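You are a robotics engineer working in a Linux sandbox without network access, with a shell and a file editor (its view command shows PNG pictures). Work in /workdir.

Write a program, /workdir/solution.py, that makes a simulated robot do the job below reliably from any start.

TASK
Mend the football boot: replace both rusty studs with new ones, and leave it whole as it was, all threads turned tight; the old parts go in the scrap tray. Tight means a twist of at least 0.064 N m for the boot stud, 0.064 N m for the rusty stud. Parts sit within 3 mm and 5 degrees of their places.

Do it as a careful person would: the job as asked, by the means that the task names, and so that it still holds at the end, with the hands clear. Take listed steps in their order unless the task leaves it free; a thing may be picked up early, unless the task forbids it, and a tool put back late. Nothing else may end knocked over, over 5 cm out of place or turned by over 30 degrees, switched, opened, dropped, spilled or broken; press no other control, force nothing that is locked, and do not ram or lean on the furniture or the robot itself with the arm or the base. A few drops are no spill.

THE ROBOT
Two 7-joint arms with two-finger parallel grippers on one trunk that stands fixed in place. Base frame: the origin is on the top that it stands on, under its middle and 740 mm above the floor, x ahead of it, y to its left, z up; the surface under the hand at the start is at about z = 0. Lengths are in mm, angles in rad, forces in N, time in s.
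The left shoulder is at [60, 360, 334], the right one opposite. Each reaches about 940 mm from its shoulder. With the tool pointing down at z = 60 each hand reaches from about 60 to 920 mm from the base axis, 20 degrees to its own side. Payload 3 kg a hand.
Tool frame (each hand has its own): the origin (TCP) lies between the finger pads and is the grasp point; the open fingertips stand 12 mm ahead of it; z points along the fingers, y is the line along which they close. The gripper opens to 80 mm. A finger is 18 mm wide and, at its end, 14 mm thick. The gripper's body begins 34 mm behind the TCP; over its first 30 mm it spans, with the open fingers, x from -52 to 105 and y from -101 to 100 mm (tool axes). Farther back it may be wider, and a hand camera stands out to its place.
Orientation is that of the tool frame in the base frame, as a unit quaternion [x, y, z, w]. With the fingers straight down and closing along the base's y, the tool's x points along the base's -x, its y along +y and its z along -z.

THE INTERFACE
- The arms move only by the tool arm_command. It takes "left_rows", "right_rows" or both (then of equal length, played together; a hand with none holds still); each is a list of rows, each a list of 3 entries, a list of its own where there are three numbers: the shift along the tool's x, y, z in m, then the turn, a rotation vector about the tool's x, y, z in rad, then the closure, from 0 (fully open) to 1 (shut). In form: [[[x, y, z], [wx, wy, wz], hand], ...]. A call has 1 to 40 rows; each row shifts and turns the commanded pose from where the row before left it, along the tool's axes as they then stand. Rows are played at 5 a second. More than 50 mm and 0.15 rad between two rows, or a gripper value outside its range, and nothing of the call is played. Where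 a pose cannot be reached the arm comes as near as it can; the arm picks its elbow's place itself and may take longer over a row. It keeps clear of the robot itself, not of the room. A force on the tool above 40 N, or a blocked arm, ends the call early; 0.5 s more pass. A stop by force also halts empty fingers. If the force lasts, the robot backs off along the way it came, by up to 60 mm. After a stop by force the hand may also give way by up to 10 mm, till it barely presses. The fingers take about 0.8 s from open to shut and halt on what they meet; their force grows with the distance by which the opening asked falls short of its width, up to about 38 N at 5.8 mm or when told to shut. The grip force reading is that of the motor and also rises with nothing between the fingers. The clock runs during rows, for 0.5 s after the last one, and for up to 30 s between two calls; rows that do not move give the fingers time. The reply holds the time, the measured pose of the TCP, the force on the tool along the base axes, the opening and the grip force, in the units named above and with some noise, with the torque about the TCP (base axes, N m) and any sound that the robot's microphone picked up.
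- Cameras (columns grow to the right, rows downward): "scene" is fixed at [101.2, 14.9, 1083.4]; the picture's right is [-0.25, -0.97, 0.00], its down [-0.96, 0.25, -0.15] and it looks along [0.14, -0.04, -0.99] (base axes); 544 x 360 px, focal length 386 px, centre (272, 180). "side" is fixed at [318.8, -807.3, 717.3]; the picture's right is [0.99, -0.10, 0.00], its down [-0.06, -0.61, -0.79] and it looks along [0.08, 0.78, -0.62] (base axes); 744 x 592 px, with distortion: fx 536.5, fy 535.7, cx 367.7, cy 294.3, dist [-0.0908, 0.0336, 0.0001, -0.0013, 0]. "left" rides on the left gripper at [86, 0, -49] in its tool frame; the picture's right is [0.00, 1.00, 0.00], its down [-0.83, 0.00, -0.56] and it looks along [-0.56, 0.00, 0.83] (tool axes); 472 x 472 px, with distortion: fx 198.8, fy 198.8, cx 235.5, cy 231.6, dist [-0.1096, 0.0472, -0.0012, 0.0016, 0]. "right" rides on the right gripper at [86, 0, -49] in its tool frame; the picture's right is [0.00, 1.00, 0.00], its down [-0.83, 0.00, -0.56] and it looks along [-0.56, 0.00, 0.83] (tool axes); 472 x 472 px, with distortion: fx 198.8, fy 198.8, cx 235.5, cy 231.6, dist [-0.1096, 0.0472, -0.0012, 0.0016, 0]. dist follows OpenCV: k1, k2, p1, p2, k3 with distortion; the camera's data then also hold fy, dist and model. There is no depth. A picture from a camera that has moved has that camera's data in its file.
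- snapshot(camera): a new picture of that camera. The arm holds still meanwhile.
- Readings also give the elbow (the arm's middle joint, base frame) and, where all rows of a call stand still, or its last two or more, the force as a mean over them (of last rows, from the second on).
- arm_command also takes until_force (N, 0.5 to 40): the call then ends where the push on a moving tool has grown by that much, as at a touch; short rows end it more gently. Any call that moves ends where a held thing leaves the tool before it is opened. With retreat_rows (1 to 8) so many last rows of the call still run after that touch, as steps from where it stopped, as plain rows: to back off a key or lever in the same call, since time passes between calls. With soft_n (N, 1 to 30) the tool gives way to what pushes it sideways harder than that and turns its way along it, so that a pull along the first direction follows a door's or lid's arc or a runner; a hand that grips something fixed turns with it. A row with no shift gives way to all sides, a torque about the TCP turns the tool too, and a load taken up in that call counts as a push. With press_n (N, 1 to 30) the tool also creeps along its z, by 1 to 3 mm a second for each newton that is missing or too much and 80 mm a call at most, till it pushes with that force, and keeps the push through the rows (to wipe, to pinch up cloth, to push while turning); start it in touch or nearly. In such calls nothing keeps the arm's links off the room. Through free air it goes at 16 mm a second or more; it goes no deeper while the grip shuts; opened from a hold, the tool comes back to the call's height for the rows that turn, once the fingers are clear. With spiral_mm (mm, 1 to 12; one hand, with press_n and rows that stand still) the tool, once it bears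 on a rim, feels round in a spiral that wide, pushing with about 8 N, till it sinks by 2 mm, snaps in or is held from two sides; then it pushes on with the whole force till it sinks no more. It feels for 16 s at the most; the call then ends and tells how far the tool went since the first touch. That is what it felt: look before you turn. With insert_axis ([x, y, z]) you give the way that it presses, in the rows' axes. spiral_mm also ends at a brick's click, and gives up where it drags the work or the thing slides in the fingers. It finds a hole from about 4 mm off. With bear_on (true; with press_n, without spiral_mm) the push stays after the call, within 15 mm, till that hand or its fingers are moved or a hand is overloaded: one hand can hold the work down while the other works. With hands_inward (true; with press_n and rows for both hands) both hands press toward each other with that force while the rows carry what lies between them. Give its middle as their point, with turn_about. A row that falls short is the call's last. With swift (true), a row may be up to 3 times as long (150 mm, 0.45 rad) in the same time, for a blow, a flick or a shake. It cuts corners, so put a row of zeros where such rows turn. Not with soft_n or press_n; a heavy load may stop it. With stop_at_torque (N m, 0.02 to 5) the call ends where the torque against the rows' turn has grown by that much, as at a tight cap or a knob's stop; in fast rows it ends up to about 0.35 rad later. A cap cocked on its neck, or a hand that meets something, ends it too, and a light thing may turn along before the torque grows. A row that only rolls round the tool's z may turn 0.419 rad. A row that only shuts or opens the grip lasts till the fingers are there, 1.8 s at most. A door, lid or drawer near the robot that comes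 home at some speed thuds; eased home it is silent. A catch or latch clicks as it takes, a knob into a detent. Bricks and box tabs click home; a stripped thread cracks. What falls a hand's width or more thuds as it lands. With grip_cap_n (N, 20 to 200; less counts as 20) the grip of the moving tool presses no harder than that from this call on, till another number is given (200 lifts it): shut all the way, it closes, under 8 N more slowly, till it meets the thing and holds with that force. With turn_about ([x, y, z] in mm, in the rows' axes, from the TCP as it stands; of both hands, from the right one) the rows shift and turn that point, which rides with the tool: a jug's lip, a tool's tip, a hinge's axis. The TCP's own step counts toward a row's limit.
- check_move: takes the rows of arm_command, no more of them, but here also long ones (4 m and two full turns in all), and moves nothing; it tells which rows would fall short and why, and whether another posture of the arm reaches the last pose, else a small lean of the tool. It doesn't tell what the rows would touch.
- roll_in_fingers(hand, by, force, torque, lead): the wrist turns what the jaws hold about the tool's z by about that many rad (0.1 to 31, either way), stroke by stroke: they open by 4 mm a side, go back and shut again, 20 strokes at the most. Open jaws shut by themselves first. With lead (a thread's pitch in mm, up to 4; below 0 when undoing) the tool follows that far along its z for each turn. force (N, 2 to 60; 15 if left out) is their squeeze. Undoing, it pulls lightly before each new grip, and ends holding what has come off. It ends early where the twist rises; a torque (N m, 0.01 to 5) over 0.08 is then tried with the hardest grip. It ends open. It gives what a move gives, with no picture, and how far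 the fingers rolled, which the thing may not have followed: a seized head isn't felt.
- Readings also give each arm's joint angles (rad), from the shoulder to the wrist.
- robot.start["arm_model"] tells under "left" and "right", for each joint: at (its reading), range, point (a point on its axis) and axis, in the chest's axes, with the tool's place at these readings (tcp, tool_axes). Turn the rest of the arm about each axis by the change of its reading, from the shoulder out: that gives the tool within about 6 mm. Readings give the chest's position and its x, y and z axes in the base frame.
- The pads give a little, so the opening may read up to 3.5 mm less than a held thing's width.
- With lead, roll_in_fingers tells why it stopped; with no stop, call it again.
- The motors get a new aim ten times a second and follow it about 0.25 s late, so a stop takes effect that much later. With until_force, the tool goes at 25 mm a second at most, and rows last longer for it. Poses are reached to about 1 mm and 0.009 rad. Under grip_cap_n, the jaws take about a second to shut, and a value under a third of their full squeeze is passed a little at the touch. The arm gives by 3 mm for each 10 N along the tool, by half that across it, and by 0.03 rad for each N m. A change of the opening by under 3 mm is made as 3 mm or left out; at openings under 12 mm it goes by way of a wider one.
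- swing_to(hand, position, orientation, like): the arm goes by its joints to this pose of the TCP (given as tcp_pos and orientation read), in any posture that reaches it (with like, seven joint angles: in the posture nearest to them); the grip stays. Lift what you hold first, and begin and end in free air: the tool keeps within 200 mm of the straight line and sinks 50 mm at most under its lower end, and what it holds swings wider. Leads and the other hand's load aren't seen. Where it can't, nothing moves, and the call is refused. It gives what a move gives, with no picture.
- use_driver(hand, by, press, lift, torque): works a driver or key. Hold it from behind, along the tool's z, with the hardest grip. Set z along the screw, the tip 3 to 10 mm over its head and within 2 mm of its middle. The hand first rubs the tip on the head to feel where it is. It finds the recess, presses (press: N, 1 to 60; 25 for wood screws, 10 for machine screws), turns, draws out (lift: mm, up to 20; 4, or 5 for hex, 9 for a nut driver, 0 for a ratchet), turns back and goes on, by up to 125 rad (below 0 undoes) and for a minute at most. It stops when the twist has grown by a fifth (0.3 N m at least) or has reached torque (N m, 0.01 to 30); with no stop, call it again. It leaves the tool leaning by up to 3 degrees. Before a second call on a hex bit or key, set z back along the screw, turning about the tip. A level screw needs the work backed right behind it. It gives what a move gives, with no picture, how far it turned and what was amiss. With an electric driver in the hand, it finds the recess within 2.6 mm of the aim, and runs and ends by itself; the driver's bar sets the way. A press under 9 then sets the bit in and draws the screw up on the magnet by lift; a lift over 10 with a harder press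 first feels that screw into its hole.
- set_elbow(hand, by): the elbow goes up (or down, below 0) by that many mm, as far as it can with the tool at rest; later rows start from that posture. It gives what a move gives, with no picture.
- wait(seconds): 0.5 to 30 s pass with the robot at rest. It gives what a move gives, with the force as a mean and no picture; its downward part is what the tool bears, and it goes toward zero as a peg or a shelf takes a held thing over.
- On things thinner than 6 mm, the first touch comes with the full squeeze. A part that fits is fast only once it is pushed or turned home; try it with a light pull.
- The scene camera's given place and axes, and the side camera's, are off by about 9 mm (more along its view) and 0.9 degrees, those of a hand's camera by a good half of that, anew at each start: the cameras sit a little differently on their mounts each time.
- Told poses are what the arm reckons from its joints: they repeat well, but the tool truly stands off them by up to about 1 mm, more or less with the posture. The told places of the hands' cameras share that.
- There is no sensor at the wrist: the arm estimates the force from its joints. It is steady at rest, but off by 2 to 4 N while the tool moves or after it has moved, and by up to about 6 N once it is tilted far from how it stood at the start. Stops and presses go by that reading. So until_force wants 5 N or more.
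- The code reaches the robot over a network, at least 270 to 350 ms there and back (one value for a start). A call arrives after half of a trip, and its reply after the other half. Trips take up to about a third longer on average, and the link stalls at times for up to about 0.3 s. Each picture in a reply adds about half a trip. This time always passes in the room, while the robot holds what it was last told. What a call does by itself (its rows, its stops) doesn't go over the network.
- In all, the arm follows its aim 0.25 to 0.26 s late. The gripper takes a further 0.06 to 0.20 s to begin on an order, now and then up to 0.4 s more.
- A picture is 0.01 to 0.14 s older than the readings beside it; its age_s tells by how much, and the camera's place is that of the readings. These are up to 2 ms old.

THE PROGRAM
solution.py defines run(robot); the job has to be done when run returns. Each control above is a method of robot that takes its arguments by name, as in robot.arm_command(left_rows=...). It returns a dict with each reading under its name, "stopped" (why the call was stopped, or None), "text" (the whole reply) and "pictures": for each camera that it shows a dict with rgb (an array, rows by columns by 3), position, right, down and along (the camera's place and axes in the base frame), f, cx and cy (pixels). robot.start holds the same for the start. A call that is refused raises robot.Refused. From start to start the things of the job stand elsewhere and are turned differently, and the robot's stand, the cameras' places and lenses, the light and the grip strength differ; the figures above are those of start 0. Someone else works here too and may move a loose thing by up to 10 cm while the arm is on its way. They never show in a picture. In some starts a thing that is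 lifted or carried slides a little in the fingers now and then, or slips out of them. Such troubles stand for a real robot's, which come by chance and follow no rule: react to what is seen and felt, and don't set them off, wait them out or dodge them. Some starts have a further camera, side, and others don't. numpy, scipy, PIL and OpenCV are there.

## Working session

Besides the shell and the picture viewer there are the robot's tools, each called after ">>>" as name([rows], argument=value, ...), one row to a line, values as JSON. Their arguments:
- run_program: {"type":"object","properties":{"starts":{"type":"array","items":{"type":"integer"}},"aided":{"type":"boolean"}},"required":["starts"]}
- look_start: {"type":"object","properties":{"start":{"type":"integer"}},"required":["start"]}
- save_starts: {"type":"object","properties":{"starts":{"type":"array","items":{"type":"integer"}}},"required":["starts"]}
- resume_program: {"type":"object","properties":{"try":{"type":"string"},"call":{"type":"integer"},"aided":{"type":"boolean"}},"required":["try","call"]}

Start 0 reads:
time: 0.0
left_tcp_pos: [480.4, 211.6, 376.0]
left_orientation: [-0.001, 1.0, 0.0, 0.0]
left_force: [0.1, 0.0, 0.0]
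left_torque: [0.01, -0.01, 0.01]
left_width: 79.9
left_grasp_force: 0.0
left_joint angles: [0.168, -0.344, 0.155, 2.318, 0.058, 1.164, 0.293]
left_elbow: [27.9, 351.9, 659.0]
right_tcp_pos: [658.9, -222.9, 440.8]
right_orientation: [0.0, 1.0, 0.0, 0.0]
right_force: [-0.1, 0.0, -0.1]
right_torque: [0.01, 0.0, 0.0]
right_width: 79.9
right_grasp_force: 0.1
right_joint angles: [0.157, 0.168, 0.075, 1.576, -0.012, 1.398, 0.234]
right_elbow: [190.9, -333.0, 632.0]
chest position: [0.1, 0.1, 334.2]
chest axes: [[1.0, 0.0, 0.0], [0.0, 1.0, 0.0], [0.0, 0.0, 1.0]]
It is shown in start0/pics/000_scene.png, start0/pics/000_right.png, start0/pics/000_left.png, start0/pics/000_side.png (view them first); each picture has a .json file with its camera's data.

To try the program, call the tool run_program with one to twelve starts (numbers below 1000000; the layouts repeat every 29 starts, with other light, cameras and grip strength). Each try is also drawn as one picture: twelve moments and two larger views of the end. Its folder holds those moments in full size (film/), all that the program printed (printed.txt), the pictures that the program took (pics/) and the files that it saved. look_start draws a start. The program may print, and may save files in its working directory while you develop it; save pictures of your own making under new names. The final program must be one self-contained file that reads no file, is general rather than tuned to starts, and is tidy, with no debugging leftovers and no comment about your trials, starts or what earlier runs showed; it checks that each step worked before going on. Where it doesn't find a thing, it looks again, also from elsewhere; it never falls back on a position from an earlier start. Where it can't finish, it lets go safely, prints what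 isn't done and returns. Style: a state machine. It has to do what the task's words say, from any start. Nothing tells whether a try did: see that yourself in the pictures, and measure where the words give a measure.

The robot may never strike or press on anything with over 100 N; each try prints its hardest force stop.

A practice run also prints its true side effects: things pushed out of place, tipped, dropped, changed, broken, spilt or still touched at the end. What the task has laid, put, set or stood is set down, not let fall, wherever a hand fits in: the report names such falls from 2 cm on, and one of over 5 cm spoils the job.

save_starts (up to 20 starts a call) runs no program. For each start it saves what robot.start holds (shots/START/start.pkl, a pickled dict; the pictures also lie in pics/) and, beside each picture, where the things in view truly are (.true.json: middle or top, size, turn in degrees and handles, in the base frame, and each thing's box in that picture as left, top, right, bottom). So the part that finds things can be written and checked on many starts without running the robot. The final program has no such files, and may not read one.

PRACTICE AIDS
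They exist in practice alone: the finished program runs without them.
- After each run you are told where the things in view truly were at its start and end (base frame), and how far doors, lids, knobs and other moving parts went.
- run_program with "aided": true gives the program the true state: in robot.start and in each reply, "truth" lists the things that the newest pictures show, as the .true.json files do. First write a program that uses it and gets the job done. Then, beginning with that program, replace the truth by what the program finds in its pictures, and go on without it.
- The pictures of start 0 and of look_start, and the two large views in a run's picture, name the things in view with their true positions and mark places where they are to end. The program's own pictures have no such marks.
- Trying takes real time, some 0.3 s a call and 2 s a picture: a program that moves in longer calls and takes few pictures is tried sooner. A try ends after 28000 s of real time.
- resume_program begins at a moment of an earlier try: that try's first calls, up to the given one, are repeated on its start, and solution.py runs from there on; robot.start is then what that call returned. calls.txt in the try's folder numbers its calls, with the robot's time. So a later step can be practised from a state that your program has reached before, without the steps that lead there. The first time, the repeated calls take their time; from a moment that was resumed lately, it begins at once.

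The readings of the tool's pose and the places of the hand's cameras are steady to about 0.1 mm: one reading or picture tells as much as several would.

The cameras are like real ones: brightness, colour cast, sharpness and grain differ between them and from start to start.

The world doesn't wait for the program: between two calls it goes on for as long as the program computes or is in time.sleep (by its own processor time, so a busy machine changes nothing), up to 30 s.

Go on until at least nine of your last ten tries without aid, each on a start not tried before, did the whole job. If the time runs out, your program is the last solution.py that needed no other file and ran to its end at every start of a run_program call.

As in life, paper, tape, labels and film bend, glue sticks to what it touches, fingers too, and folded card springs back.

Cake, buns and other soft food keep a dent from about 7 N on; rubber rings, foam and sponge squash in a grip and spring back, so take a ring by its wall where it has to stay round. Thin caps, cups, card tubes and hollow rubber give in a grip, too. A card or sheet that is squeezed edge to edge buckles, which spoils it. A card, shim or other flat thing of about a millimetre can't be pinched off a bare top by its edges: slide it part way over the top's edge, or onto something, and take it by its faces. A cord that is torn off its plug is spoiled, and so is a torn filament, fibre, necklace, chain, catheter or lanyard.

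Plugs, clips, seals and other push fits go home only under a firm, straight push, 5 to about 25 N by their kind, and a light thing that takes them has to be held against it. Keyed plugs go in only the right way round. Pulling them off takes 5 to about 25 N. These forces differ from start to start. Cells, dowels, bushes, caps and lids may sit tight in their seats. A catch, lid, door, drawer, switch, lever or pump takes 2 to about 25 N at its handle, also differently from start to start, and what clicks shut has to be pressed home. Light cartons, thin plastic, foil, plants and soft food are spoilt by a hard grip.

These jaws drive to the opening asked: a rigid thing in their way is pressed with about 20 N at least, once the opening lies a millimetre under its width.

```bash
cd /workdir; ls -laR . | head -50; cat start0/pics/*.json; nproc; free -g; python3 -V; python3 -c "import cv2, scipy, numpy; print(cv2.__version__, scipy.__version__, numpy.__version__)"
```

```text
.:
total 16
drwxr-xr-x  4 agent agent 4096 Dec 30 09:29 .
drwxr-xr-x 22 root  root  4096 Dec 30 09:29 ..
drwxr-xr-x  2 agent agent 4096 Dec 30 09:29 pics
drwxr-xr-x  3 agent agent 4096 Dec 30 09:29 start0

./pics:
total 8
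drwxr-xr-x 2 agent agent 4096 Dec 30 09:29 .
drwxr-xr-x 4 agent agent 4096 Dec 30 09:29 ..

./start0:
total 12
drwxr-xr-x 3 agent agent 4096 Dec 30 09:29 .
drwxr-xr-x 4 agent agent 4096 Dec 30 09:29 ..
drwxr-xr-x 2 agent agent 4096 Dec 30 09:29 pics

./start0/pics:
total 1376
drwxr-xr-x 2 agent agent   4096 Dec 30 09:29 .
drwxr-xr-x 3 agent agent   4096 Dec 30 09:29 ..
-rw-r--r-- 1 agent agent    272 Jan  1  1970 000_left.json
-rw-r--r-- 1 agent agent 295791 Jan  1  1970 000_left.png
-rw-r--r-- 1 agent agent    273 Jan  1  1970 000_right.json
-rw-r--r-- 1 agent agent 251638 Jan  1  1970 000_right.png
-rw-r--r-- 1 agent agent    196 Jan  1  1970 000_scene.json
-rw-r--r-- 1 agent agent 315022 Jan  1  1970 000_scene.png
-rw-r--r-- 1 agent agent    269 Jan  1  1970 000_side.json
-rw-r--r-- 1 agent agent 513849 Jan  1  1970 000_side.png
{"position": [394.5, 212.2, 424.7], "right": [-0.0005, 1.0, -0.0012], "down": [0.8269, 0.001, 0.5624], "along": [0.5624, -0.0007, -0.8269], "f": 198.8, "cx": 235.5, "cy": 231.6, "fy": 198.8, "dist": [-0.1096, 0.0472, -0.0012, 0.0016, 0], "model": "radial", "age_s": 0.049}{"position": [572.9, -223.4, 489.6], "right": [0.0014, 1.0, -0.0004], "down": [0.8266, -0.001, 0.5627], "along": [0.5627, -0.0012, -0.8266], "f": 198.8, "cx": 235.5, "cy": 231.6, "fy": 198.8, "dist": [-0.1096, 0.0472, -0.0012, 0.0016, 0], "model": "radial", "age_s": 0.048}{"position": [101.2, 14.9, 1083.4], "right": [-0.2506, -0.9681, 0.0], "down": [-0.9575, 0.2479, -0.1474], "along": [0.1427, -0.0369, -0.9891], "f": 385.6, "cx": 272.0, "cy": 180.0, "age_s": 0.052}{"position": [318.8, -807.3, 717.3], "right": [0.995, -0.1, 0.0], "down": [-0.0617, -0.614, -0.7869], "along": [0.0787, 0.783, -0.6171], "f": 536.5, "cx": 367.7, "cy": 294.3, "fy": 535.7, "dist": [-0.0908, 0.0336, 0.0001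, -0.0013, 0], "model": "radial", "age_s": 0.022}2
               total        used        free      shared  buff/cache   available
Mem:               3           0           3           0           0           3
Swap:              0           0           0
Python 3.13.15
4.12.0 1.16.1 2.3.5
```

View /workdir/start0/pics/000_scene.png

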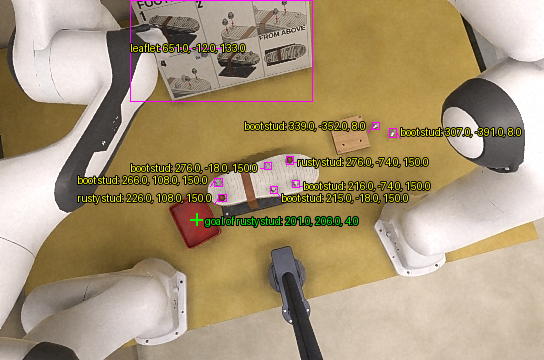

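View /workdir/start0/pics/000_right.png

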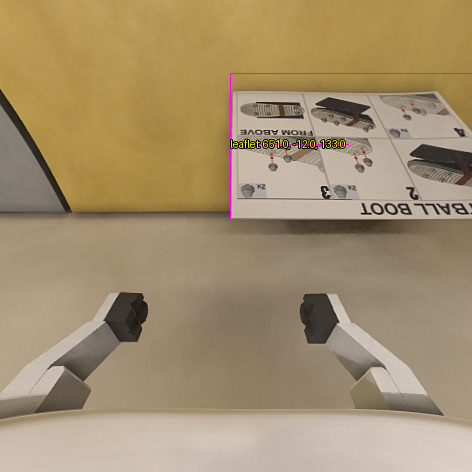

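View /workdir/start0/pics/000_left.png

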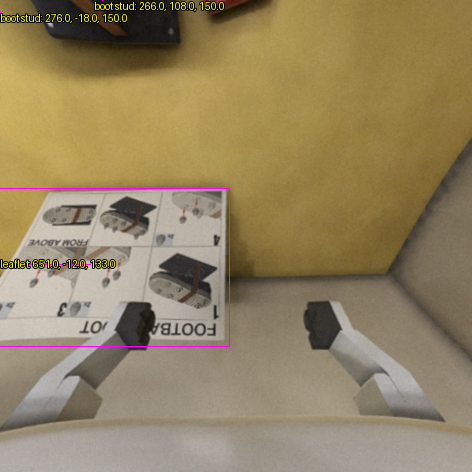

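View /workdir/start0/pics/000_side.png

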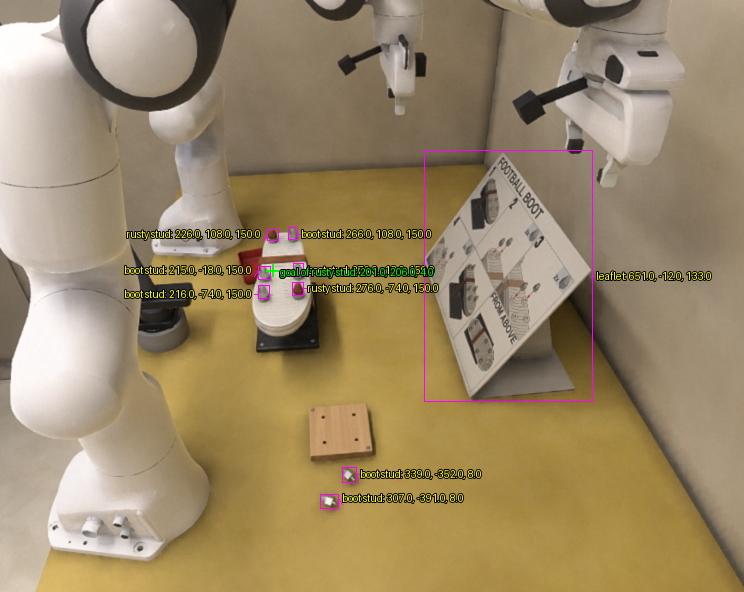

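>>> save_starts(starts=[0,1,2,3,4,5,6,7,8,9,10,11,12,13,14])

```text
shots/0: start.pkl, pics/000_scene.true.json, pics/000_right.true.json, pics/000_left.true.json, pics/000_side.true.json
shots/1: start.pkl, pics/000_scene.true.json, pics/000_right.true.json, pics/000_left.true.json, pics/000_side.true.json
shots/2: start.pkl, pics/000_scene.true.json, pics/000_right.true.json, pics/000_left.true.json, pics/000_side.true.json
shots/3: start.pkl, pics/000_scene.true.json, pics/000_right.true.json, pics/000_left.true.json, pics/000_side.true.json
shots/4: start.pkl, pics/000_scene.true.json, pics/000_right.true.json, pics/000_left.true.json, pics/000_side.true.json
shots/5: start.pkl, pics/000_scene.true.json, pics/000_right.true.json, pics/000_left.true.json, pics/000_side.true.json
shots/6: start.pkl, pics/000_scene.true.json, pics/000_right.true.json, pics/000_left.true.json, pics/000_side.true.json
shots/7: start.pkl, pics/000_scene.true.json, pics/000_right.true.json, pics/000_left.true.json, pics/000_side.true.json
shots/8: start.pkl, pics/000_scene.true.json, pics/000_right.true.json, pics/000_left.true.json, pics/000_side.true.json
shots/9: start.pkl, pics/000_scene.true.json, pics/000_right.true.json, pics/000_left.true.json, pics/000_side.true.json
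shots/10: start.pkl, pics/000_scene.true.json, pics/000_right.true.json, pics/000_left.true.json, pics/000_side.true.json
shots/11: start.pkl, pics/000_scene.true.json, pics/000_right.true.json, pics/000_left.true.json, pics/000_side.true.json
shots/12: start.pkl, pics/000_scene.true.json, pics/000_right.true.json, pics/000_left.true.json, pics/000_side.true.json
shots/13: start.pkl, pics/000_scene.true.json, pics/000_right.true.json, pics/000_left.true.json, pics/000_side.true.json
shots/14: start.pkl, pics/000_scene.true.json, pics/000_right.true.json, pics/000_left.true.json, pics/000_side.true.json
```

>>> look_start(start=1)

```text
time: 0.0
left_tcp_pos: [423.7, 457.9, 360.1]
left_orientation: [0.0, 1.0, 0.0, 0.0]
left_force: [0.0, 0.0, 0.0]
left_torque: [0.0, 0.01, -0.01]
left_width: 80.0
left_grasp_force: 0.1
left_joint angles: [-0.232, -0.553, -0.028, 2.539, -0.014, 1.157, -0.25]
left_elbow: [-34.1, 339.9, 646.1]
right_tcp_pos: [485.1, 1.2, 343.2]
right_orientation: [0.0, 1.0, 0.0, 0.0]
right_force: [0.0, 0.0, 0.0]
right_torque: [0.01, 0.0, 0.01]
right_width: 80.0
right_grasp_force: 0.0
right_joint angles: [0.613, 0.023, 0.093, 2.012, -0.002, 1.107, 0.705]
right_elbow: [128.0, -303.1, 648.0]
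chest position: [0.1, -0.0, 334.0]
chest axes: [[1.0, 0.0, 0.0], [0.0, 1.0, 0.0], [0.0, 0.0, 1.0]]
pictures: runs/002_start1/pics/000_scene.png, runs/002_start1/pics/000_right.png, runs/002_start1/pics/000_left.png, runs/002_start1/pics/000_side.png
```

```bash
cd /workdir; ls -R shots/0; cat shots/0/pics/000_scene.true.json; echo; cat shots/0/pics/000_side.true.json; python3 -c "
import pickle
s=pickle.load(open('shots/0/start.pkl','rb'))
for k,v in s.items():
    if k=='pictures':
        for c,p in v.items(): print(c,{a:(b.shape if a=='rgb' else b) for a,b in p.items()})
    else: print(k,v)
"
```

```text
shots/0:
pics
start.pkl

shots/0/pics:
000_left.json
000_left.png
000_left.true.json
000_right.json
000_right.png
000_right.true.json
000_scene.json
000_scene.png
000_scene.true.json
000_side.json
000_side.png
000_side.true.json
{"time_s": 0.0, "things": [{"name": "boot stud", "centre": [266.0, 108.0, 150.0], "size": [18.0, 16.0, 25.0], "yaw": -90.0, "tilt": 0, "foot_top_z": [137.0, 162.0], "box": [214, 178, 222, 186]}, {"name": "boot stud", "centre": [307.0, -391.0, 8.0], "size": [18.0, 16.0, 25.0], "yaw": -118.0, "tilt": 90, "foot_top_z": [0.0, 16.0], "box": [389, 128, 396, 137]}, {"name": "boot stud", "centre": [276.0, -18.0, 150.0], "size": [18.0, 16.0, 25.0], "yaw": -90.0, "tilt": 0, "foot_top_z": [137.0, 162.0], "box": [264, 162, 271, 169]}, {"name": "boot stud", "centre": [215.0, -18.0, 150.0], "size": [18.0, 16.0, 25.0], "yaw": -90.0, "tilt": 0, "foot_top_z": [137.0, 162.0], "box": [270, 186, 277, 193]}, {"name": "boot stud", "centre": [339.0, -352.0, 8.0], "size": [18.0, 16.0, 25.0], "yaw": -144.0, "tilt": 90, "foot_top_z": [0.0, 16.0], "box": [372, 122, 379, 129]}, {"name": "boot stud", "centre": [216.0, -74.0, 150.0], "size": [18.0, 16.0, 25.0], "yaw": -90.0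, "tilt": 0, "foot_top_z": [137.0, 162.0], "box": [292, 180, 299, 187]}, {"name": "rusty stud", "centre": [226.0, 108.0, 150.0], "size": [18.0, 16.0, 25.0], "yaw": -90.0, "tilt": 0, "foot_top_z": [137.0, 162.0], "box": [218, 194, 226, 201]}, {"name": "rusty stud", "centre": [276.0, -74.0, 150.0], "size": [18.0, 16.0, 25.0], "yaw": -90.0, "tilt": 0, "foot_top_z": [137.0, 162.0], "box": [286, 156, 293, 164]}, {"name": "scrap", "top": [201.0, 206.0, 4.0], "size": [124.0, 94.0], "yaw": -167.0}, {"name": "leaflet", "centre": [651.0, -12.0, 133.0], "size": [420.0, 193.0, 265.0], "yaw": -90.0, "tilt": 0, "foot_top_z": [0.0, 265.0], "box": [130, 0, 312, 101]}]}
{"time_s": 0.0, "things": [{"name": "boot stud", "centre": [266.0, 108.0, 150.0], "size": [18.0, 16.0, 25.0], "yaw": -90.0, "tilt": 0, "foot_top_z": [137.0, 162.0], "box": [288, 227, 297, 239]}, {"name": "boot stud", "centre": [307.0, -391.0, 8.0], "size": [18.0, 16.0, 25.0], "yaw": -118.0, "tilt": 90, "foot_top_z": [0.0, 16.0], "box": [320, 494, 338, 508]}, {"name": "boot stud", "centre": [276.0, -18.0, 150.0], "size": [18.0, 16.0, 25.0], "yaw": -90.0, "tilt": 0, "foot_top_z": [137.0, 162.0], "box": [293, 263, 303, 276]}, {"name": "boot stud", "centre": [215.0, -18.0, 150.0], "size": [18.0, 16.0, 25.0], "yaw": -90.0, "tilt": 0, "foot_top_z": [137.0, 162.0], "box": [258, 266, 270, 279]}, {"name": "boot stud", "centre": [339.0, -352.0, 8.0], "size": [18.0, 16.0, 25.0], "yaw": -144.0, "tilt": 90, "foot_top_z": [0.0, 16.0], "box": [342, 467, 356, 482]}, {"name": "boot stud", "centre": [216.0, -74.0, 150.0], "size": [18.0, 16.0, 25.0], "yaw": -90.0, "tilt": 0, "foot_top_z": [137.0, 162.0], "box": [258, 285, 269, 298]}, {"name": "rusty stud", "centre": [226.0, 108.0, 150.0], "size": [18.0, 16.0, 25.0], "yaw": -90.0, "tilt": 0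, "foot_top_z": [137.0, 162.0], "box": [267, 229, 278, 240]}, {"name": "rusty stud", "centre": [276.0, -74.0, 150.0], "size": [18.0, 16.0, 25.0], "yaw": -90.0, "tilt": 0, "foot_top_z": [137.0, 162.0], "box": [292, 282, 303, 295]}, {"name": "scrap", "top": [201.0, 206.0, 4.0], "size": [124.0, 94.0], "yaw": -167.0}, {"name": "leaflet", "centre": [651.0, -12.0, 133.0], "size": [420.0, 193.0, 265.0], "yaw": -90.0, "tilt": 0, "foot_top_z": [0.0, 265.0], "box": [424, 150, 592, 401]}]}stopped None
text time: 0.0
left_tcp_pos: [480.4, 211.6, 376.0]
left_orientation: [-0.001, 1.0, 0.0, 0.0]
left_force: [0.1, 0.0, 0.0]
left_torque: [0.01, -0.01, 0.01]
left_width: 79.9
left_grasp_force: 0.0
left_joint angles: [0.168, -0.344, 0.155, 2.318, 0.058, 1.164, 0.293]
left_elbow: [27.9, 351.9, 659.0]
right_tcp_pos: [658.9, -222.9, 440.8]
right_orientation: [0.0, 1.0, 0.0, 0.0]
right_force: [-0.1, 0.0, -0.1]
right_torque: [0.01, 0.0, 0.0]
right_width: 79.9
right_grasp_force: 0.1
right_joint angles: [0.157, 0.168, 0.075, 1.576, -0.012, 1.398, 0.234]
right_elbow: [190.9, -333.0, 632.0]
chest position: [0.1, 0.1, 334.2]
chest axes: [[1.0, 0.0, 0.0], [0.0, 1.0, 0.0], [0.0, 0.0, 1.0]]
time 0.0
left_tcp_pos [480.4, 211.6, 376.0]
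left_orientation [-0.001, 1.0, 0.0, 0.0]
left_force [0.1, 0.0, 0.0]
left_torque [0.01, -0.01, 0.01]
left_width 79.9
left_grasp_force 0.0
left_joint angles [0.168, -0.344, 0.155, 2.318, 0.058, 1.164, 0.293]
left_elbow [27.9, 351.9, 659.0]
right_tcp_pos [658.9, -222.9, 440.8]
right_orientation [0.0, 1.0, 0.0, 0.0]
right_force [-0.1, 0.0, -0.1]
right_torque [0.01, 0.0, 0.0]
right_width 79.9
right_grasp_force 0.1
right_joint angles [0.157, 0.168, 0.075, 1.576, -0.012, 1.398, 0.234]
right_elbow [190.9, -333.0, 632.0]
chest position [0.1, 0.1, 334.2]
chest axes [[1.0, 0.0, 0.0], [0.0, 1.0, 0.0], [0.0, 0.0, 1.0]]
scene {'position': array([ 101.2,   14.9, 1083.4]), 'right': array([-0.2506, -0.9681,  0.    ]), 'down': array([-0.9575,  0.2479, -0.1474]), 'along': array([ 0.1427, -0.0369, -0.9891]), 'f': 385.6, 'cx': 272.0, 'cy': 180.0, 'age_s': 0.052, 'rgb': (360, 544, 3)}
right {'position': array([ 572.9, -223.4,  489.6]), 'right': array([ 1.4e-03,  1.0e+00, -4.0e-04]), 'down': array([ 0.8266, -0.001 ,  0.5627]), 'along': array([ 0.5627, -0.0012, -0.8266]), 'f': 198.8, 'cx': 235.5, 'cy': 231.6, 'fy': 198.8, 'dist': array([-0.1096,  0.0472, -0.0012,  0.0016,  0.    ]), 'model': 'radial', 'age_s': 0.048, 'rgb': (472, 472, 3)}
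left {'position': array([394.5, 212.2, 424.7]), 'right': array([-5.0e-04,  1.0e+00, -1.2e-03]), 'down': array([0.8269, 0.001 , 0.5624]), 'along': array([ 5.624e-01, -7.000e-04, -8.269e-01]), 'f': 198.8, 'cx': 235.5, 'cy': 231.6, 'fy': 198.8, 'dist': array([-0.1096,  0.0472, -0.0012,  0.0016,  0.    ]), 'model': 'radial', 'age_s': 0.049, 'rgb': (472, 472, 3)}
side {'position': array([ 318.8, -807.3,  717.3]), 'right': array([ 0.995, -0.1  ,  0.   ]), 'down': array([-0.0617, -0.614 , -0.7869]), 'along': array([ 0.0787,  0.783 , -0.6171]), 'f': 536.5, 'cx': 367.7, 'cy': 294.3, 'fy': 535.7, 'dist': array([-0.0908,  0.0336,  0.0001, -0.0013,  0.    ]), 'model': 'radial', 'age_s': 0.022, 'rgb': (592, 744, 3)}
arm_model {'left': {'at': [0.16773, -0.34418, 0.15551, 2.31762, 0.05742, 1.16466, 0.29252], 'range': [[-2.86234, 2.86234], [-1.72788, 1.72788], [-2.86234, 2.86234], [0.10472, 3.03687], [-2.86234, 2.86234], [-0.57596, 3.12414], [-3.64774, 2.07694]], 'point': [[60.0, 360.0, 0.0], [60.0, 360.0, 0.0], [-45.1, 377.8, 297.5], [28.4, 352.4, 325.0], [396.1, 237.1, 249.1], [396.1, 237.1, 249.1], [480.4, 211.7, 142.1]], 'axis': [[0.0, 0.0, -1.0], [0.1669, 0.986, 0.0], [0.3328, -0.0563, -0.9413], [0.3087, 0.9497, 0.0523], [-0.8799, 0.2643, 0.3948], [0.2875, 0.9578, -0.0004], [-0.0002, 0.0005, 1.0]], 'slides': [False, False, False, False, False, False, False], 'tcp': [480.4, 211.7, 42.1], 'tool_axes': [[-1.0, -0.001, -0.0002], [-0.001, 1.0, -0.0005], [0.0002, -0.0005, -1.0]]}, 'right': {'at': [0.15673, 0.1672, 0.0754, 1.57533, -0.01274, 1.39853, 0.23387], 'range': [[-2.86234, 2.86234], [-1.72788, 1.72788], [-2.86234, 2.86234], [0.10472, 3.03687], [-2.86234, 2.86234], [-0.57596, 3.12414], [-3.64774, 2.07694]], 'point': [[60.0, -360.0, 0.0], [60.0, -360.0, 0.0], [112.0, -351.8, 311.6],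 [191.1, -333.0, 297.9], [573.2, -243.3, 313.8], [573.2, -243.3, 313.8], [658.9, -223.0, 206.8]], 'axis': [[0.0, 0.0, 1.0], [-0.156, 0.9878, 0.0], [0.1644, 0.026, 0.9861], [-0.2289, 0.9734, 0.0125], [0.9587, 0.2277, -0.1705], [-0.2311, 0.9729, 0.0], [0.0009, 0.0002, -1.0]], 'slides': [False, False, False, False, False, False, False], 'tcp': [659.0, -223.0, 106.8], 'tool_axes': [[-1.0, 0.0008, -0.0009], [0.0008, 1.0, 0.0002], [0.0009, 0.0002, -1.0]]}}
```

```bash
cd /workdir; mkdir -p tmp; python3 -c "
import pickle,cv2,numpy as np
ims=[]
for i in range(15):
    s=pickle.load(open(f'shots/{i}/start.pkl','rb'))
    im=s['pictures']['scene']['rgb'][:,:,::-1].copy()
    print(i,im.shape,list(s['pictures']),s['pictures']['scene']['position'],s['pictures']['scene']['f'],s['left_tcp_pos'],s['right_tcp_pos'],s['chest position'] if 'chest position' in s else None)
    cv2.putText(im,str(i),(5,25),0,0.8,(0,0,255),2)
    ims.append(cv2.resize(im,(544,360)))
ims.append(ims[0]*0)
cv2.imwrite('tmp/m1.png',np.vstack([np.hstack(ims[i*3:i*3+3]) for i in range(3)]))
cv2.imwrite('tmp/m2.png',np.vstack([np.hstack(ims[9+i*3:9+i*3+3]) for i in range(2)]))
"
```

```text
0 (360, 544, 3) ['scene', 'right', 'left', 'side'] [ 101.2   14.9 1083.4] 385.6 [480.4, 211.6, 376.0] [658.9, -222.9, 440.8] [0.1, 0.1, 334.2]
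1 (360, 544, 3) ['scene', 'right', 'left', 'side'] [-5.8600e+01 -3.0000e-01  1.0552e+03] 494.5 [423.7, 457.9, 360.1] [485.1, 1.2, 343.2] [0.1, -0.0, 334.0]
2 (360, 544, 3) ['scene', 'right', 'left', 'side'] [  84.6  -37.2 1014.7] 429.0 [355.7, 509.2, 447.6] [483.1, 48.1, 376.9] [-0.1, 0.0, 334.0]
3 (360, 544, 3) ['scene', 'right', 'left', 'side'] [  86.4   33.4 1049.8] 400.6 [519.1, 114.9, 442.1] [421.3, -322.1, 415.1] [-0.1, 0.1, 334.1]
4 (360, 544, 3) ['scene', 'right', 'left', 'side'] [  21.4   58.8 1064.1] 494.5 [468.1, 484.9, 363.9] [532.5, -69.8, 381.7] [0.2, 0.0, 334.0]
5 (360, 544, 3) ['scene', 'right', 'left', 'side'] [ 352.4  -34.1 1082.7] 494.5 [544.8, 298.8, 391.5] [585.3, -198.9, 353.0] [-0.0, -0.1, 334.1]
6 (360, 544, 3) ['scene', 'right', 'left', 'side'] [-87.2  12.3 886.2] 213.6 [596.3, 329.4, 337.0] [575.9, -213.1, 390.3] [-0.1, -0.1, 334.2]
7 (360, 544, 3) ['scene', 'right', 'left', 'side'] [-96.7   3.  877.3] 204.4 [581.3, 303.0, 359.5] [624.4, -268.2, 374.7] [-0.0, 0.1, 334.2]
8 (360, 544, 3) ['scene', 'right', 'left', 'side'] [ -30.8 -128.6 1023.2] 446.7 [519.9, 80.2, 345.6] [522.8, -345.7, 421.5] [-0.1, -0.1, 334.0]
9 (360, 544, 3) ['scene', 'right', 'left', 'side'] [  35.5   82.3 1059.3] 462.0 [480.5, 329.6, 371.9] [561.0, -215.6, 349.3] [0.0, 0.0, 334.1]
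10 (360, 544, 3) ['scene', 'right', 'left', 'side'] [ -36.4   10.9 1053.7] 407.1 [540.9, 365.4, 404.2] [498.5, -191.2, 371.1] [-0.2, 0.1, 334.1]
11 (360, 544, 3) ['scene', 'right', 'left', 'side'] [   9.9 -136.8 1045.5] 387.4 [504.0, 239.4, 405.6] [509.3, -155.5, 409.0] [-0.1, 0.1, 334.0]
12 (360, 544, 3) ['scene', 'right', 'left', 'side'] [ -43.1 -199.1 1073. ] 460.5 [479.1, 73.6, 409.1] [482.1, -363.7, 435.7] [-0.2, -0.1, 334.2]
13 (360, 544, 3) ['scene', 'right', 'left', 'side'] [  57.  -110.3 1085.2] 341.5 [513.5, 343.9, 424.3] [484.0, -37.6, 420.7] [-0.1, 0.1, 334.2]
14 (360, 544, 3) ['scene', 'right', 'left', 'side'] [ -15.7    1.3 1040.9] 384.3 [561.9, 203.3, 389.9] [545.1, -324.9, 366.8] [-0.0, 0.0, 333.9]
```

View /workdir/tmp/m1.png

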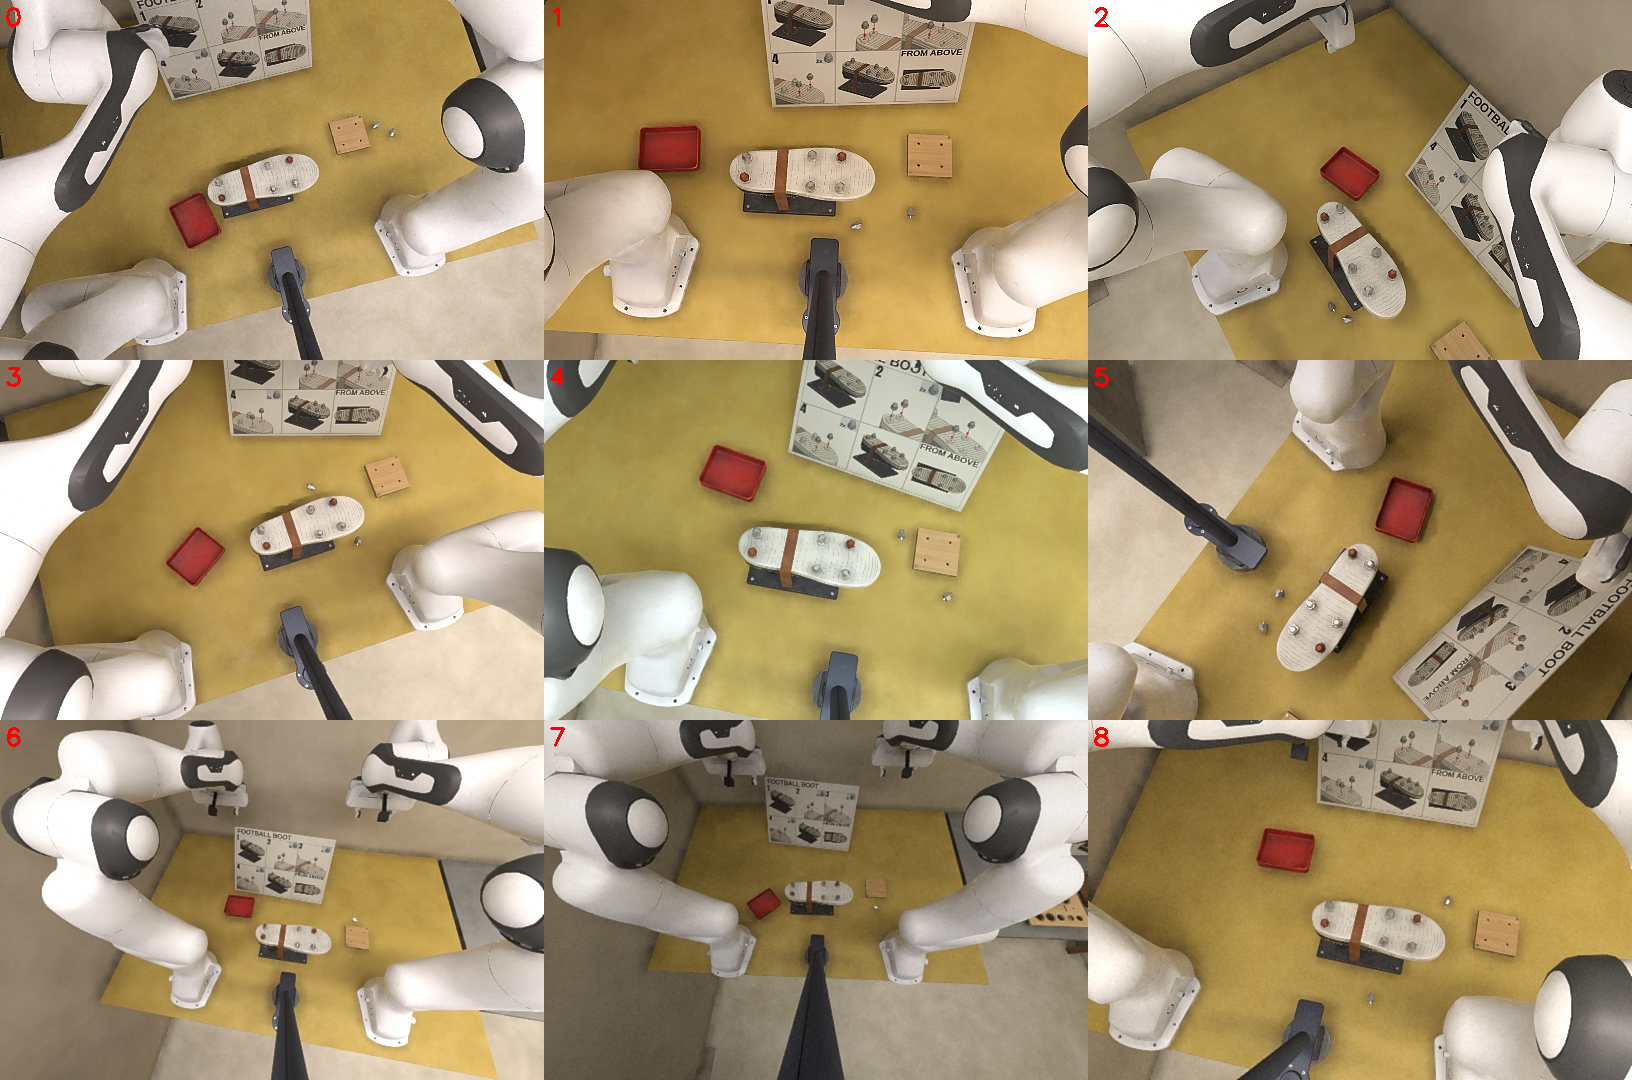

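View /workdir/tmp/m2.png

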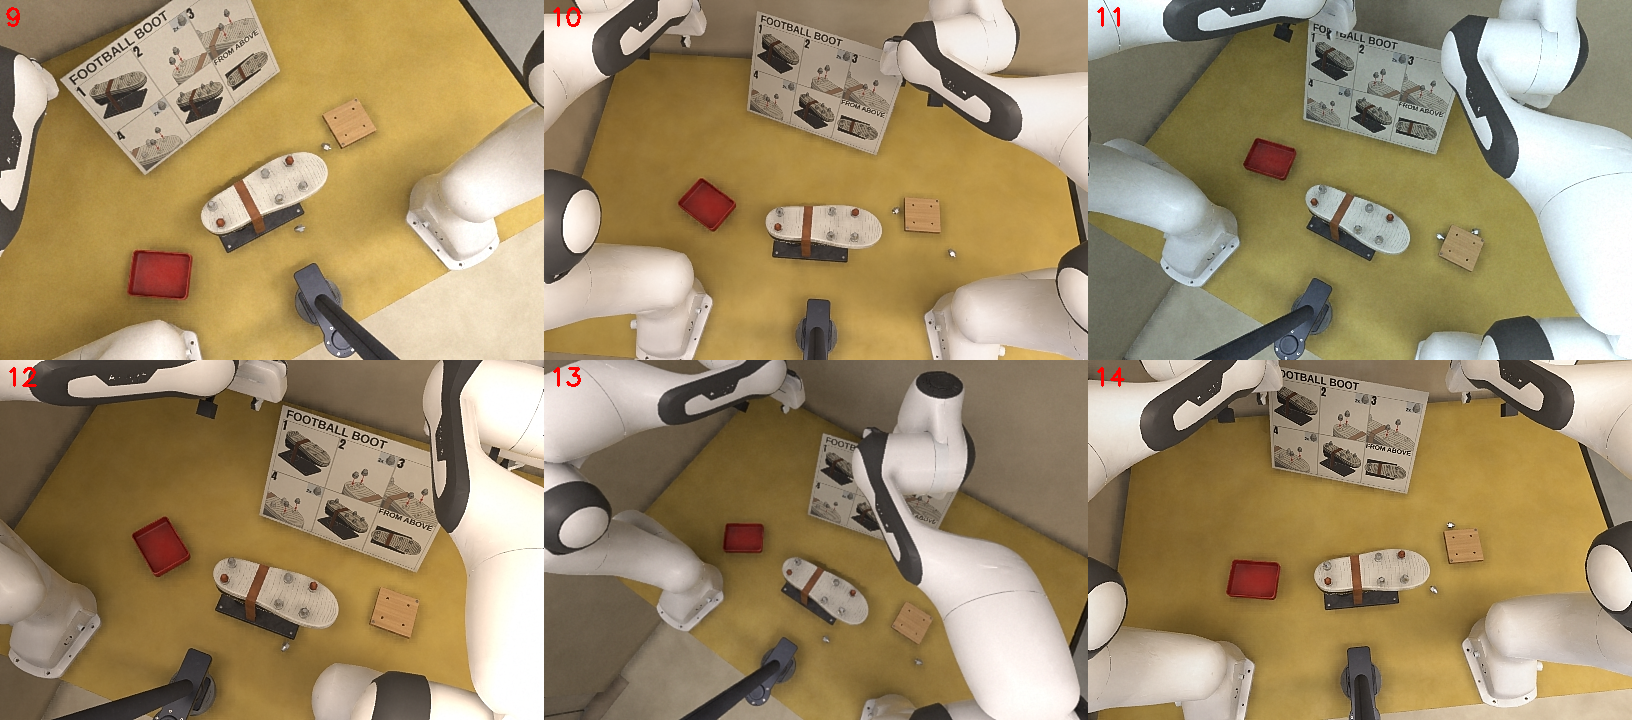

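>>> save_starts(starts=[15,16,17,18,19,20,21,22,23,24,25,26,27,28])

```text
shots/15: start.pkl, pics/000_scene.true.json, pics/000_right.true.json, pics/000_left.true.json, pics/000_side.true.json
shots/16: start.pkl, pics/000_scene.true.json, pics/000_right.true.json, pics/000_left.true.json, pics/000_side.true.json
shots/17: start.pkl, pics/000_scene.true.json, pics/000_right.true.json, pics/000_left.true.json, pics/000_side.true.json
shots/18: start.pkl, pics/000_scene.true.json, pics/000_right.true.json, pics/000_left.true.json, pics/000_side.true.json
shots/19: start.pkl, pics/000_scene.true.json, pics/000_right.true.json, pics/000_left.true.json, pics/000_side.true.json
shots/20: start.pkl, pics/000_scene.true.json, pics/000_right.true.json, pics/000_left.true.json, pics/000_side.true.json
shots/21: start.pkl, pics/000_scene.true.json, pics/000_right.true.json, pics/000_left.true.json, pics/000_side.true.json
shots/22: start.pkl, pics/000_scene.true.json, pics/000_right.true.json, pics/000_left.true.json, pics/000_side.true.json
shots/23: start.pkl, pics/000_scene.true.json, pics/000_right.true.json, pics/000_left.true.json, pics/000_side.true.json
shots/24: start.pkl, pics/000_scene.true.json, pics/000_right.true.json, pics/000_left.true.json, pics/000_side.true.json
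shots/25: start.pkl, pics/000_scene.true.json, pics/000_right.true.json, pics/000_left.true.json, pics/000_side.true.json
shots/26: start.pkl, pics/000_scene.true.json, pics/000_right.true.json, pics/000_left.true.json, pics/000_side.true.json
shots/27: start.pkl, pics/000_scene.true.json, pics/000_right.true.json, pics/000_left.true.json, pics/000_side.true.json
shots/28: start.pkl, pics/000_scene.true.json, pics/000_right.true.json, pics/000_left.true.json, pics/000_side.true.json
```

```bash
cd /workdir; cat > tmp/tab.py <<'E'
import pickle,json,glob,numpy as np
for i in range(29):
    s=pickle.load(open(f'shots/{i}/start.pkl','rb'))
    things={}
    for f in glob.glob(f'shots/{i}/pics/*.true.json'):
        for t in json.load(open(f))['things']:
            things[(t['name'],tuple(t.get('centre',t.get('top'))))]=t
    out=[]
    r=[(k[1],t['yaw']) for k,t in things.items() if k[0]=='rusty stud']
    n=[(k[1],t['yaw'],t['tilt']) for k,t in things.items() if k[0]=='boot stud' and k[1][2]<100]
    sc=[(k[1],t['yaw'],t['size']) for k,t in things.items() if k[0]=='scrap']
    lf=[(k[1],t['yaw']) for k,t in things.items() if k[0]=='leaflet']
    oth=[k for k in things if k[0] not in('rusty stud','boot stud','scrap','leaflet')]
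    f=lambda x:str(x).replace('.0','').replace(' ','')
    print(i,'side' in s['pictures'],'R',f(r),'N',f(n),'S',f(sc),'L',f(lf),oth)
E
python3 tmp/tab.py
python3 -c "
import pickle,cv2,numpy as np
ims=[]
for i in range(15,29):
    s=pickle.load(open(f'shots/{i}/start.pkl','rb'))
    im=s['pictures']['scene']['rgb'][:,:,::-1].copy()
    print(i,im.shape,s['pictures']['scene']['position'],s['pictures']['scene']['f'],s['pictures']['left']['rgb'].shape,s['pictures']['left']['f'],s['pictures']['right']['f'],s['pictures']['left'].get('dist'),s['pictures']['scene'].get('dist'))
    cv2.putText(im,str(i),(5,25),0,0.8,(0,0,255),2)
    ims.append(cv2.resize(im,(408,270)))
ims+= [ims[0]*0]*2
cv2.imwrite('tmp/m1.png',np.vstack([np.hstack(ims[i*4:i*4+4]) for i in range(4)]))
"
```

```text
0 True R [((226,108,150),-90),((276,-74,150),-90)] N [((307,-391,8),-118,90),((339,-352,8),-144,90)] S [((201,206,4),-167,[124,94])] L [((651,-12,133),-90)] []
1 True R [((176,158,150),-90),((226,-24,150),-90)] N [((152,-180,8),86,90),((117,-65,8),-156,90)] S [((265,351,4),-85,[124,94])] L [((492,-68,133),-86)] [('scrap tray', (265.0, 351.0, 14.0))]
2 True R [((226,308,150),-90),((276,126,150),-90)] N [((149,166,8),-177,90),((165,123,8),46,90)] S [((368,431,4),-73,[124,94])] L [((592,144,133),-89)] [('scrap tray', (368.0, 431.0, 14.0))]
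3 True R [((226,8,150),-90),((276,-174,150),-90)] N [((186,-232,8),66,90),((367,-163,8),-52,90)] S [((278,187,4),-57,[124,94])] L [((605,-228,133),-108)] []
4 True R [((226,208,150),-90),((276,26,150),-90)] N [((356,-88,8),96,90),((236,-204,8),48,90)] S [((428,312,4),-100,[124,94])] L [((565,-23,133),-100)] [('scrap tray', (428.0, 312.0, 14.0))]
5 True R [((226,108,150),-90),((276,-74,150),-90)] N [((125,-35,8),-9,90),((138,-112,8),34,90)] S [((248,274,4),-76,[124,94])] L [((568,136,133),-104)] []
6 True R [((176,108,150),-90),((226,-74,150),-90)] N [((247,81,20),53,90),((364,-266,8),151,90)] S [((350,258,4),-89,[124,94])] L [((528,91,133),-93)] [('scrap tray', (350.0, 258.0, 14.0))]
7 True R [((226,108,150),-90),((276,-74,150),-90)] N [((333,22,8),52,90),((232,-265,8),-29,90)] S [((229,250,4),-49,[124,94])] L [((658,56,133),-96)] []
8 True R [((226,8,150),-90),((276,-174,150),-90)] N [((387,-247,8),-98,90),((119,-114,8),96,90)] S [((430,169,4),-87,[124,94])] L [((692,-76,133),-88)] [('scrap tray', (430.0, 169.0, 14.0))]
9 True R [((226,108,150),-90),((276,-74,150),-90)] N [((159,-42,8),169,90),((303,-192,8),124,90)] S [((211,280,4),-122,[124,94])] L [((581,38,133),-77)] []
10 True R [((226,108,150),-90),((276,-74,150),-90)] N [((229,-347,8),127,90),((339,-198,8),46,90)] S [((317,323,4),-122,[124,94])] L [((663,28,133),-107)] []
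11 True R [((226,108,150),-90),((276,-74,150),-90)] N [((333,-208,8),-9,90),((390,-288,8),38,90)] S [((316,326,4),-80,[124,94])] L [((614,125,133),-80)] [('scrap tray', (316.0, 326.0, 14.0))]
12 True R [((226,8,150),-90),((276,-174,150),-90)] N [((308,-210,8),-141,90),((164,-155,8),-105,90)] S [((287,218,4),-127,[124,94])] L [((550,-189,133),-92)] []
13 True R [((226,108,150),-90),((276,-74,150),-90)] N [((239,-341,8),14,90),((141,-76,8),-10,90)] S [((262,337,4),-57,[124,94])] L [((599,26,133),-77)] []
14 True R [((226,58,150),-90),((276,-124,150),-90)] N [((214,-217,8),-56,90),((397,-296,8),-13,90)] S [((284,266,4),-100,[124,94])] L [((665,-14,133),-108)] []
15 True R [((226,208,150),-90),((276,26,150),-90)] N [((370,-264,8),34,90),((177,-93,8),-152,90)] S [((327,338,4),-95,[124,94])] L [((554,46,133),-81)] [('scrap tray', (327.0, 338.0, 14.0))]
16 True R [((274,-108,150),90),((224,74,150),90)] N [((215,144,8),-112,90),((282,166,8),-86,90)] S [((349,-210,4),15,[124,94])] L [] [('scrap tray', (349.0, -210.0, 14.0))]
17 True R [((226,158,150),-90),((276,-24,150),-90)] N [((334,38,8),40,90),((275,-124,8),-179,90)] S [((361,249,4),-103,[124,94])] L [((670,86,133),-90)] []
18 True R [((226,108,150),-90),((276,-74,150),-90)] N [((348,-48,8),74,90),((360,-196,8),-180,90)] S [((413,308,4),-58,[124,94])] L [((616,12,133),-86)] [('scrap tray', (413.0, 308.0, 14.0))]
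19 True R [((226,108,150),-90),((276,-74,150),-90)] N [((370,22,8),24,90),((156,-35,8),109,90)] S [((438,266,4),-61,[124,94])] L [((583,-66,133),-101)] [('scrap tray', (438.0, 266.0, 14.0))]
20 True R [((226,8,150),-90),((276,-174,150),-90)] N [((385,-452,8),10,90),((371,-108,8),-177,90)] S [((162,103,4),133,[124,94])] L [((556,-85,133),-100)] []
21 True R [((226,-92,150),-90),((276,-274,150),-90)] N [((225,-484,8),138,90),((154,-189,8),165,90)] S [((245,68,4),-78,[124,94])] L [] []
22 True R [((226,108,150),-90),((276,-74,150),-90)] N [((315,-349,8),96,90),((358,-339,8),-169,90)] S [((399,270,4),-60,[124,94])] L [((663,41,133),-84)] [('scrap tray', (399.0, 270.0, 14.0))]
23 True R [((226,208,150),-90),((276,26,150),-90)] N [((386,8,8),-63,90),((208,-167,8),158,90)] S [((323,336,4),-53,[124,94])] L [((564,9,133),-84)] [('scrap tray', (323.0, 336.0, 14.0))]
24 True R [((226,58,150),-90),((276,-124,150),-90)] N [((372,-137,8),151,90),((318,-240,8),24,90)] S [((419,170,4),-93,[124,94])] L [((674,-121,133),-105)] []
25 True R [((176,58,150),-90),((226,-124,150),-90)] N [((182,-272,8),112,90),((313,-191,8),-154,90)] S [((268,200,4),-83,[124,94])] L [((501,51,133),-105)] []
26 True R [((126,58,150),-90),((176,-124,150),-90)] N [((256,-207,8),34,90),((293,-323,8),-164,90)] S [((284,259,4),-85,[124,94])] L [((531,-68,133),-81)] []
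27 True R [((226,208,150),-90),((276,26,150),-90)] N [((245,-175,8),-174,90),((210,-184,8),-156,90)] S [((398,37,4),99,[124,94])] L [((609,24,133),-98)] [('scrap tray', (398.0, 37.0, 14.0))]
28 True R [((226,108,150),-90),((276,-74,150),-90)] N [((334,-31,8),-40,90),((387,-271,13),26,180)] S [((252,303,4),-55,[124,94])] L [((630,-115,133),-78)] []
15 (360, 544, 3) [   3.4   -5.8 1104. ] 494.5 (472, 472, 3) 198.8 198.8 [-0.1096  0.0472 -0.0012  0.0016  0.    ] None
16 (360, 544, 3) [ 370.1  254.  1097.2] 494.5 (472, 472, 3) 198.8 198.8 [-0.1096  0.0472 -0.0012  0.0016  0.    ] None
17 (360, 544, 3) [  57.4   98.1 1064.9] 415.3 (472, 472, 3) 198.8 198.8 [-0.1096  0.0472 -0.0012  0.0016  0.    ] None
18 (360, 544, 3) [  87.  -145.7 1021.1] 355.5 (472, 472, 3) 198.8 198.8 [-0.1096  0.0472 -0.0012  0.0016  0.    ] None
19 (360, 544, 3) [ 117.7  201.6 1037. ] 399.3 (472, 472, 3) 198.8 198.8 [-0.1096  0.0472 -0.0012  0.0016  0.    ] None
20 (360, 544, 3) [ -80.1  -65.1 1063.3] 378.6 (472, 472, 3) 198.8 198.8 [-0.1096  0.0472 -0.0012  0.0016  0.    ] None
21 (360, 544, 3) [ -63.1 -123.6 1065.7] 428.8 (472, 472, 3) 198.8 198.8 [-0.1096  0.0472 -0.0012  0.0016  0.    ] None
22 (360, 544, 3) [ 144.1 -153.4 1067.2] 460.0 (472, 472, 3) 198.8 198.8 [-0.1096  0.0472 -0.0012  0.0016  0.    ] None
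23 (360, 544, 3) [ -22.7   -3.7 1026.8] 412.8 (472, 472, 3) 198.8 198.8 [-0.1096  0.0472 -0.0012  0.0016  0.    ] None
24 (360, 544, 3) [  70.5 -103.4 1045.4] 355.4 (472, 472, 3) 198.8 198.8 [-0.1096  0.0472 -0.0012  0.0016  0.    ] None
25 (360, 544, 3) [ 372.   -21.2 1076.1] 456.6 (472, 472, 3) 198.8 198.8 [-0.1096  0.0472 -0.0012  0.0016  0.    ] None
26 (360, 544, 3) [  32.7 -204.5 1067.7] 325.5 (472, 472, 3) 198.8 198.8 [-0.1096  0.0472 -0.0012  0.0016  0.    ] None
27 (360, 544, 3) [  89.5  144.  1062.3] 381.2 (472, 472, 3) 198.8 198.8 [-0.1096  0.0472 -0.0012  0.0016  0.    ] None
28 (360, 544, 3) [  19.5   -2.7 1105.8] 479.8 (472, 472, 3) 198.8 198.8 [-0.1096  0.0472 -0.0012  0.0016  0.    ] None
```

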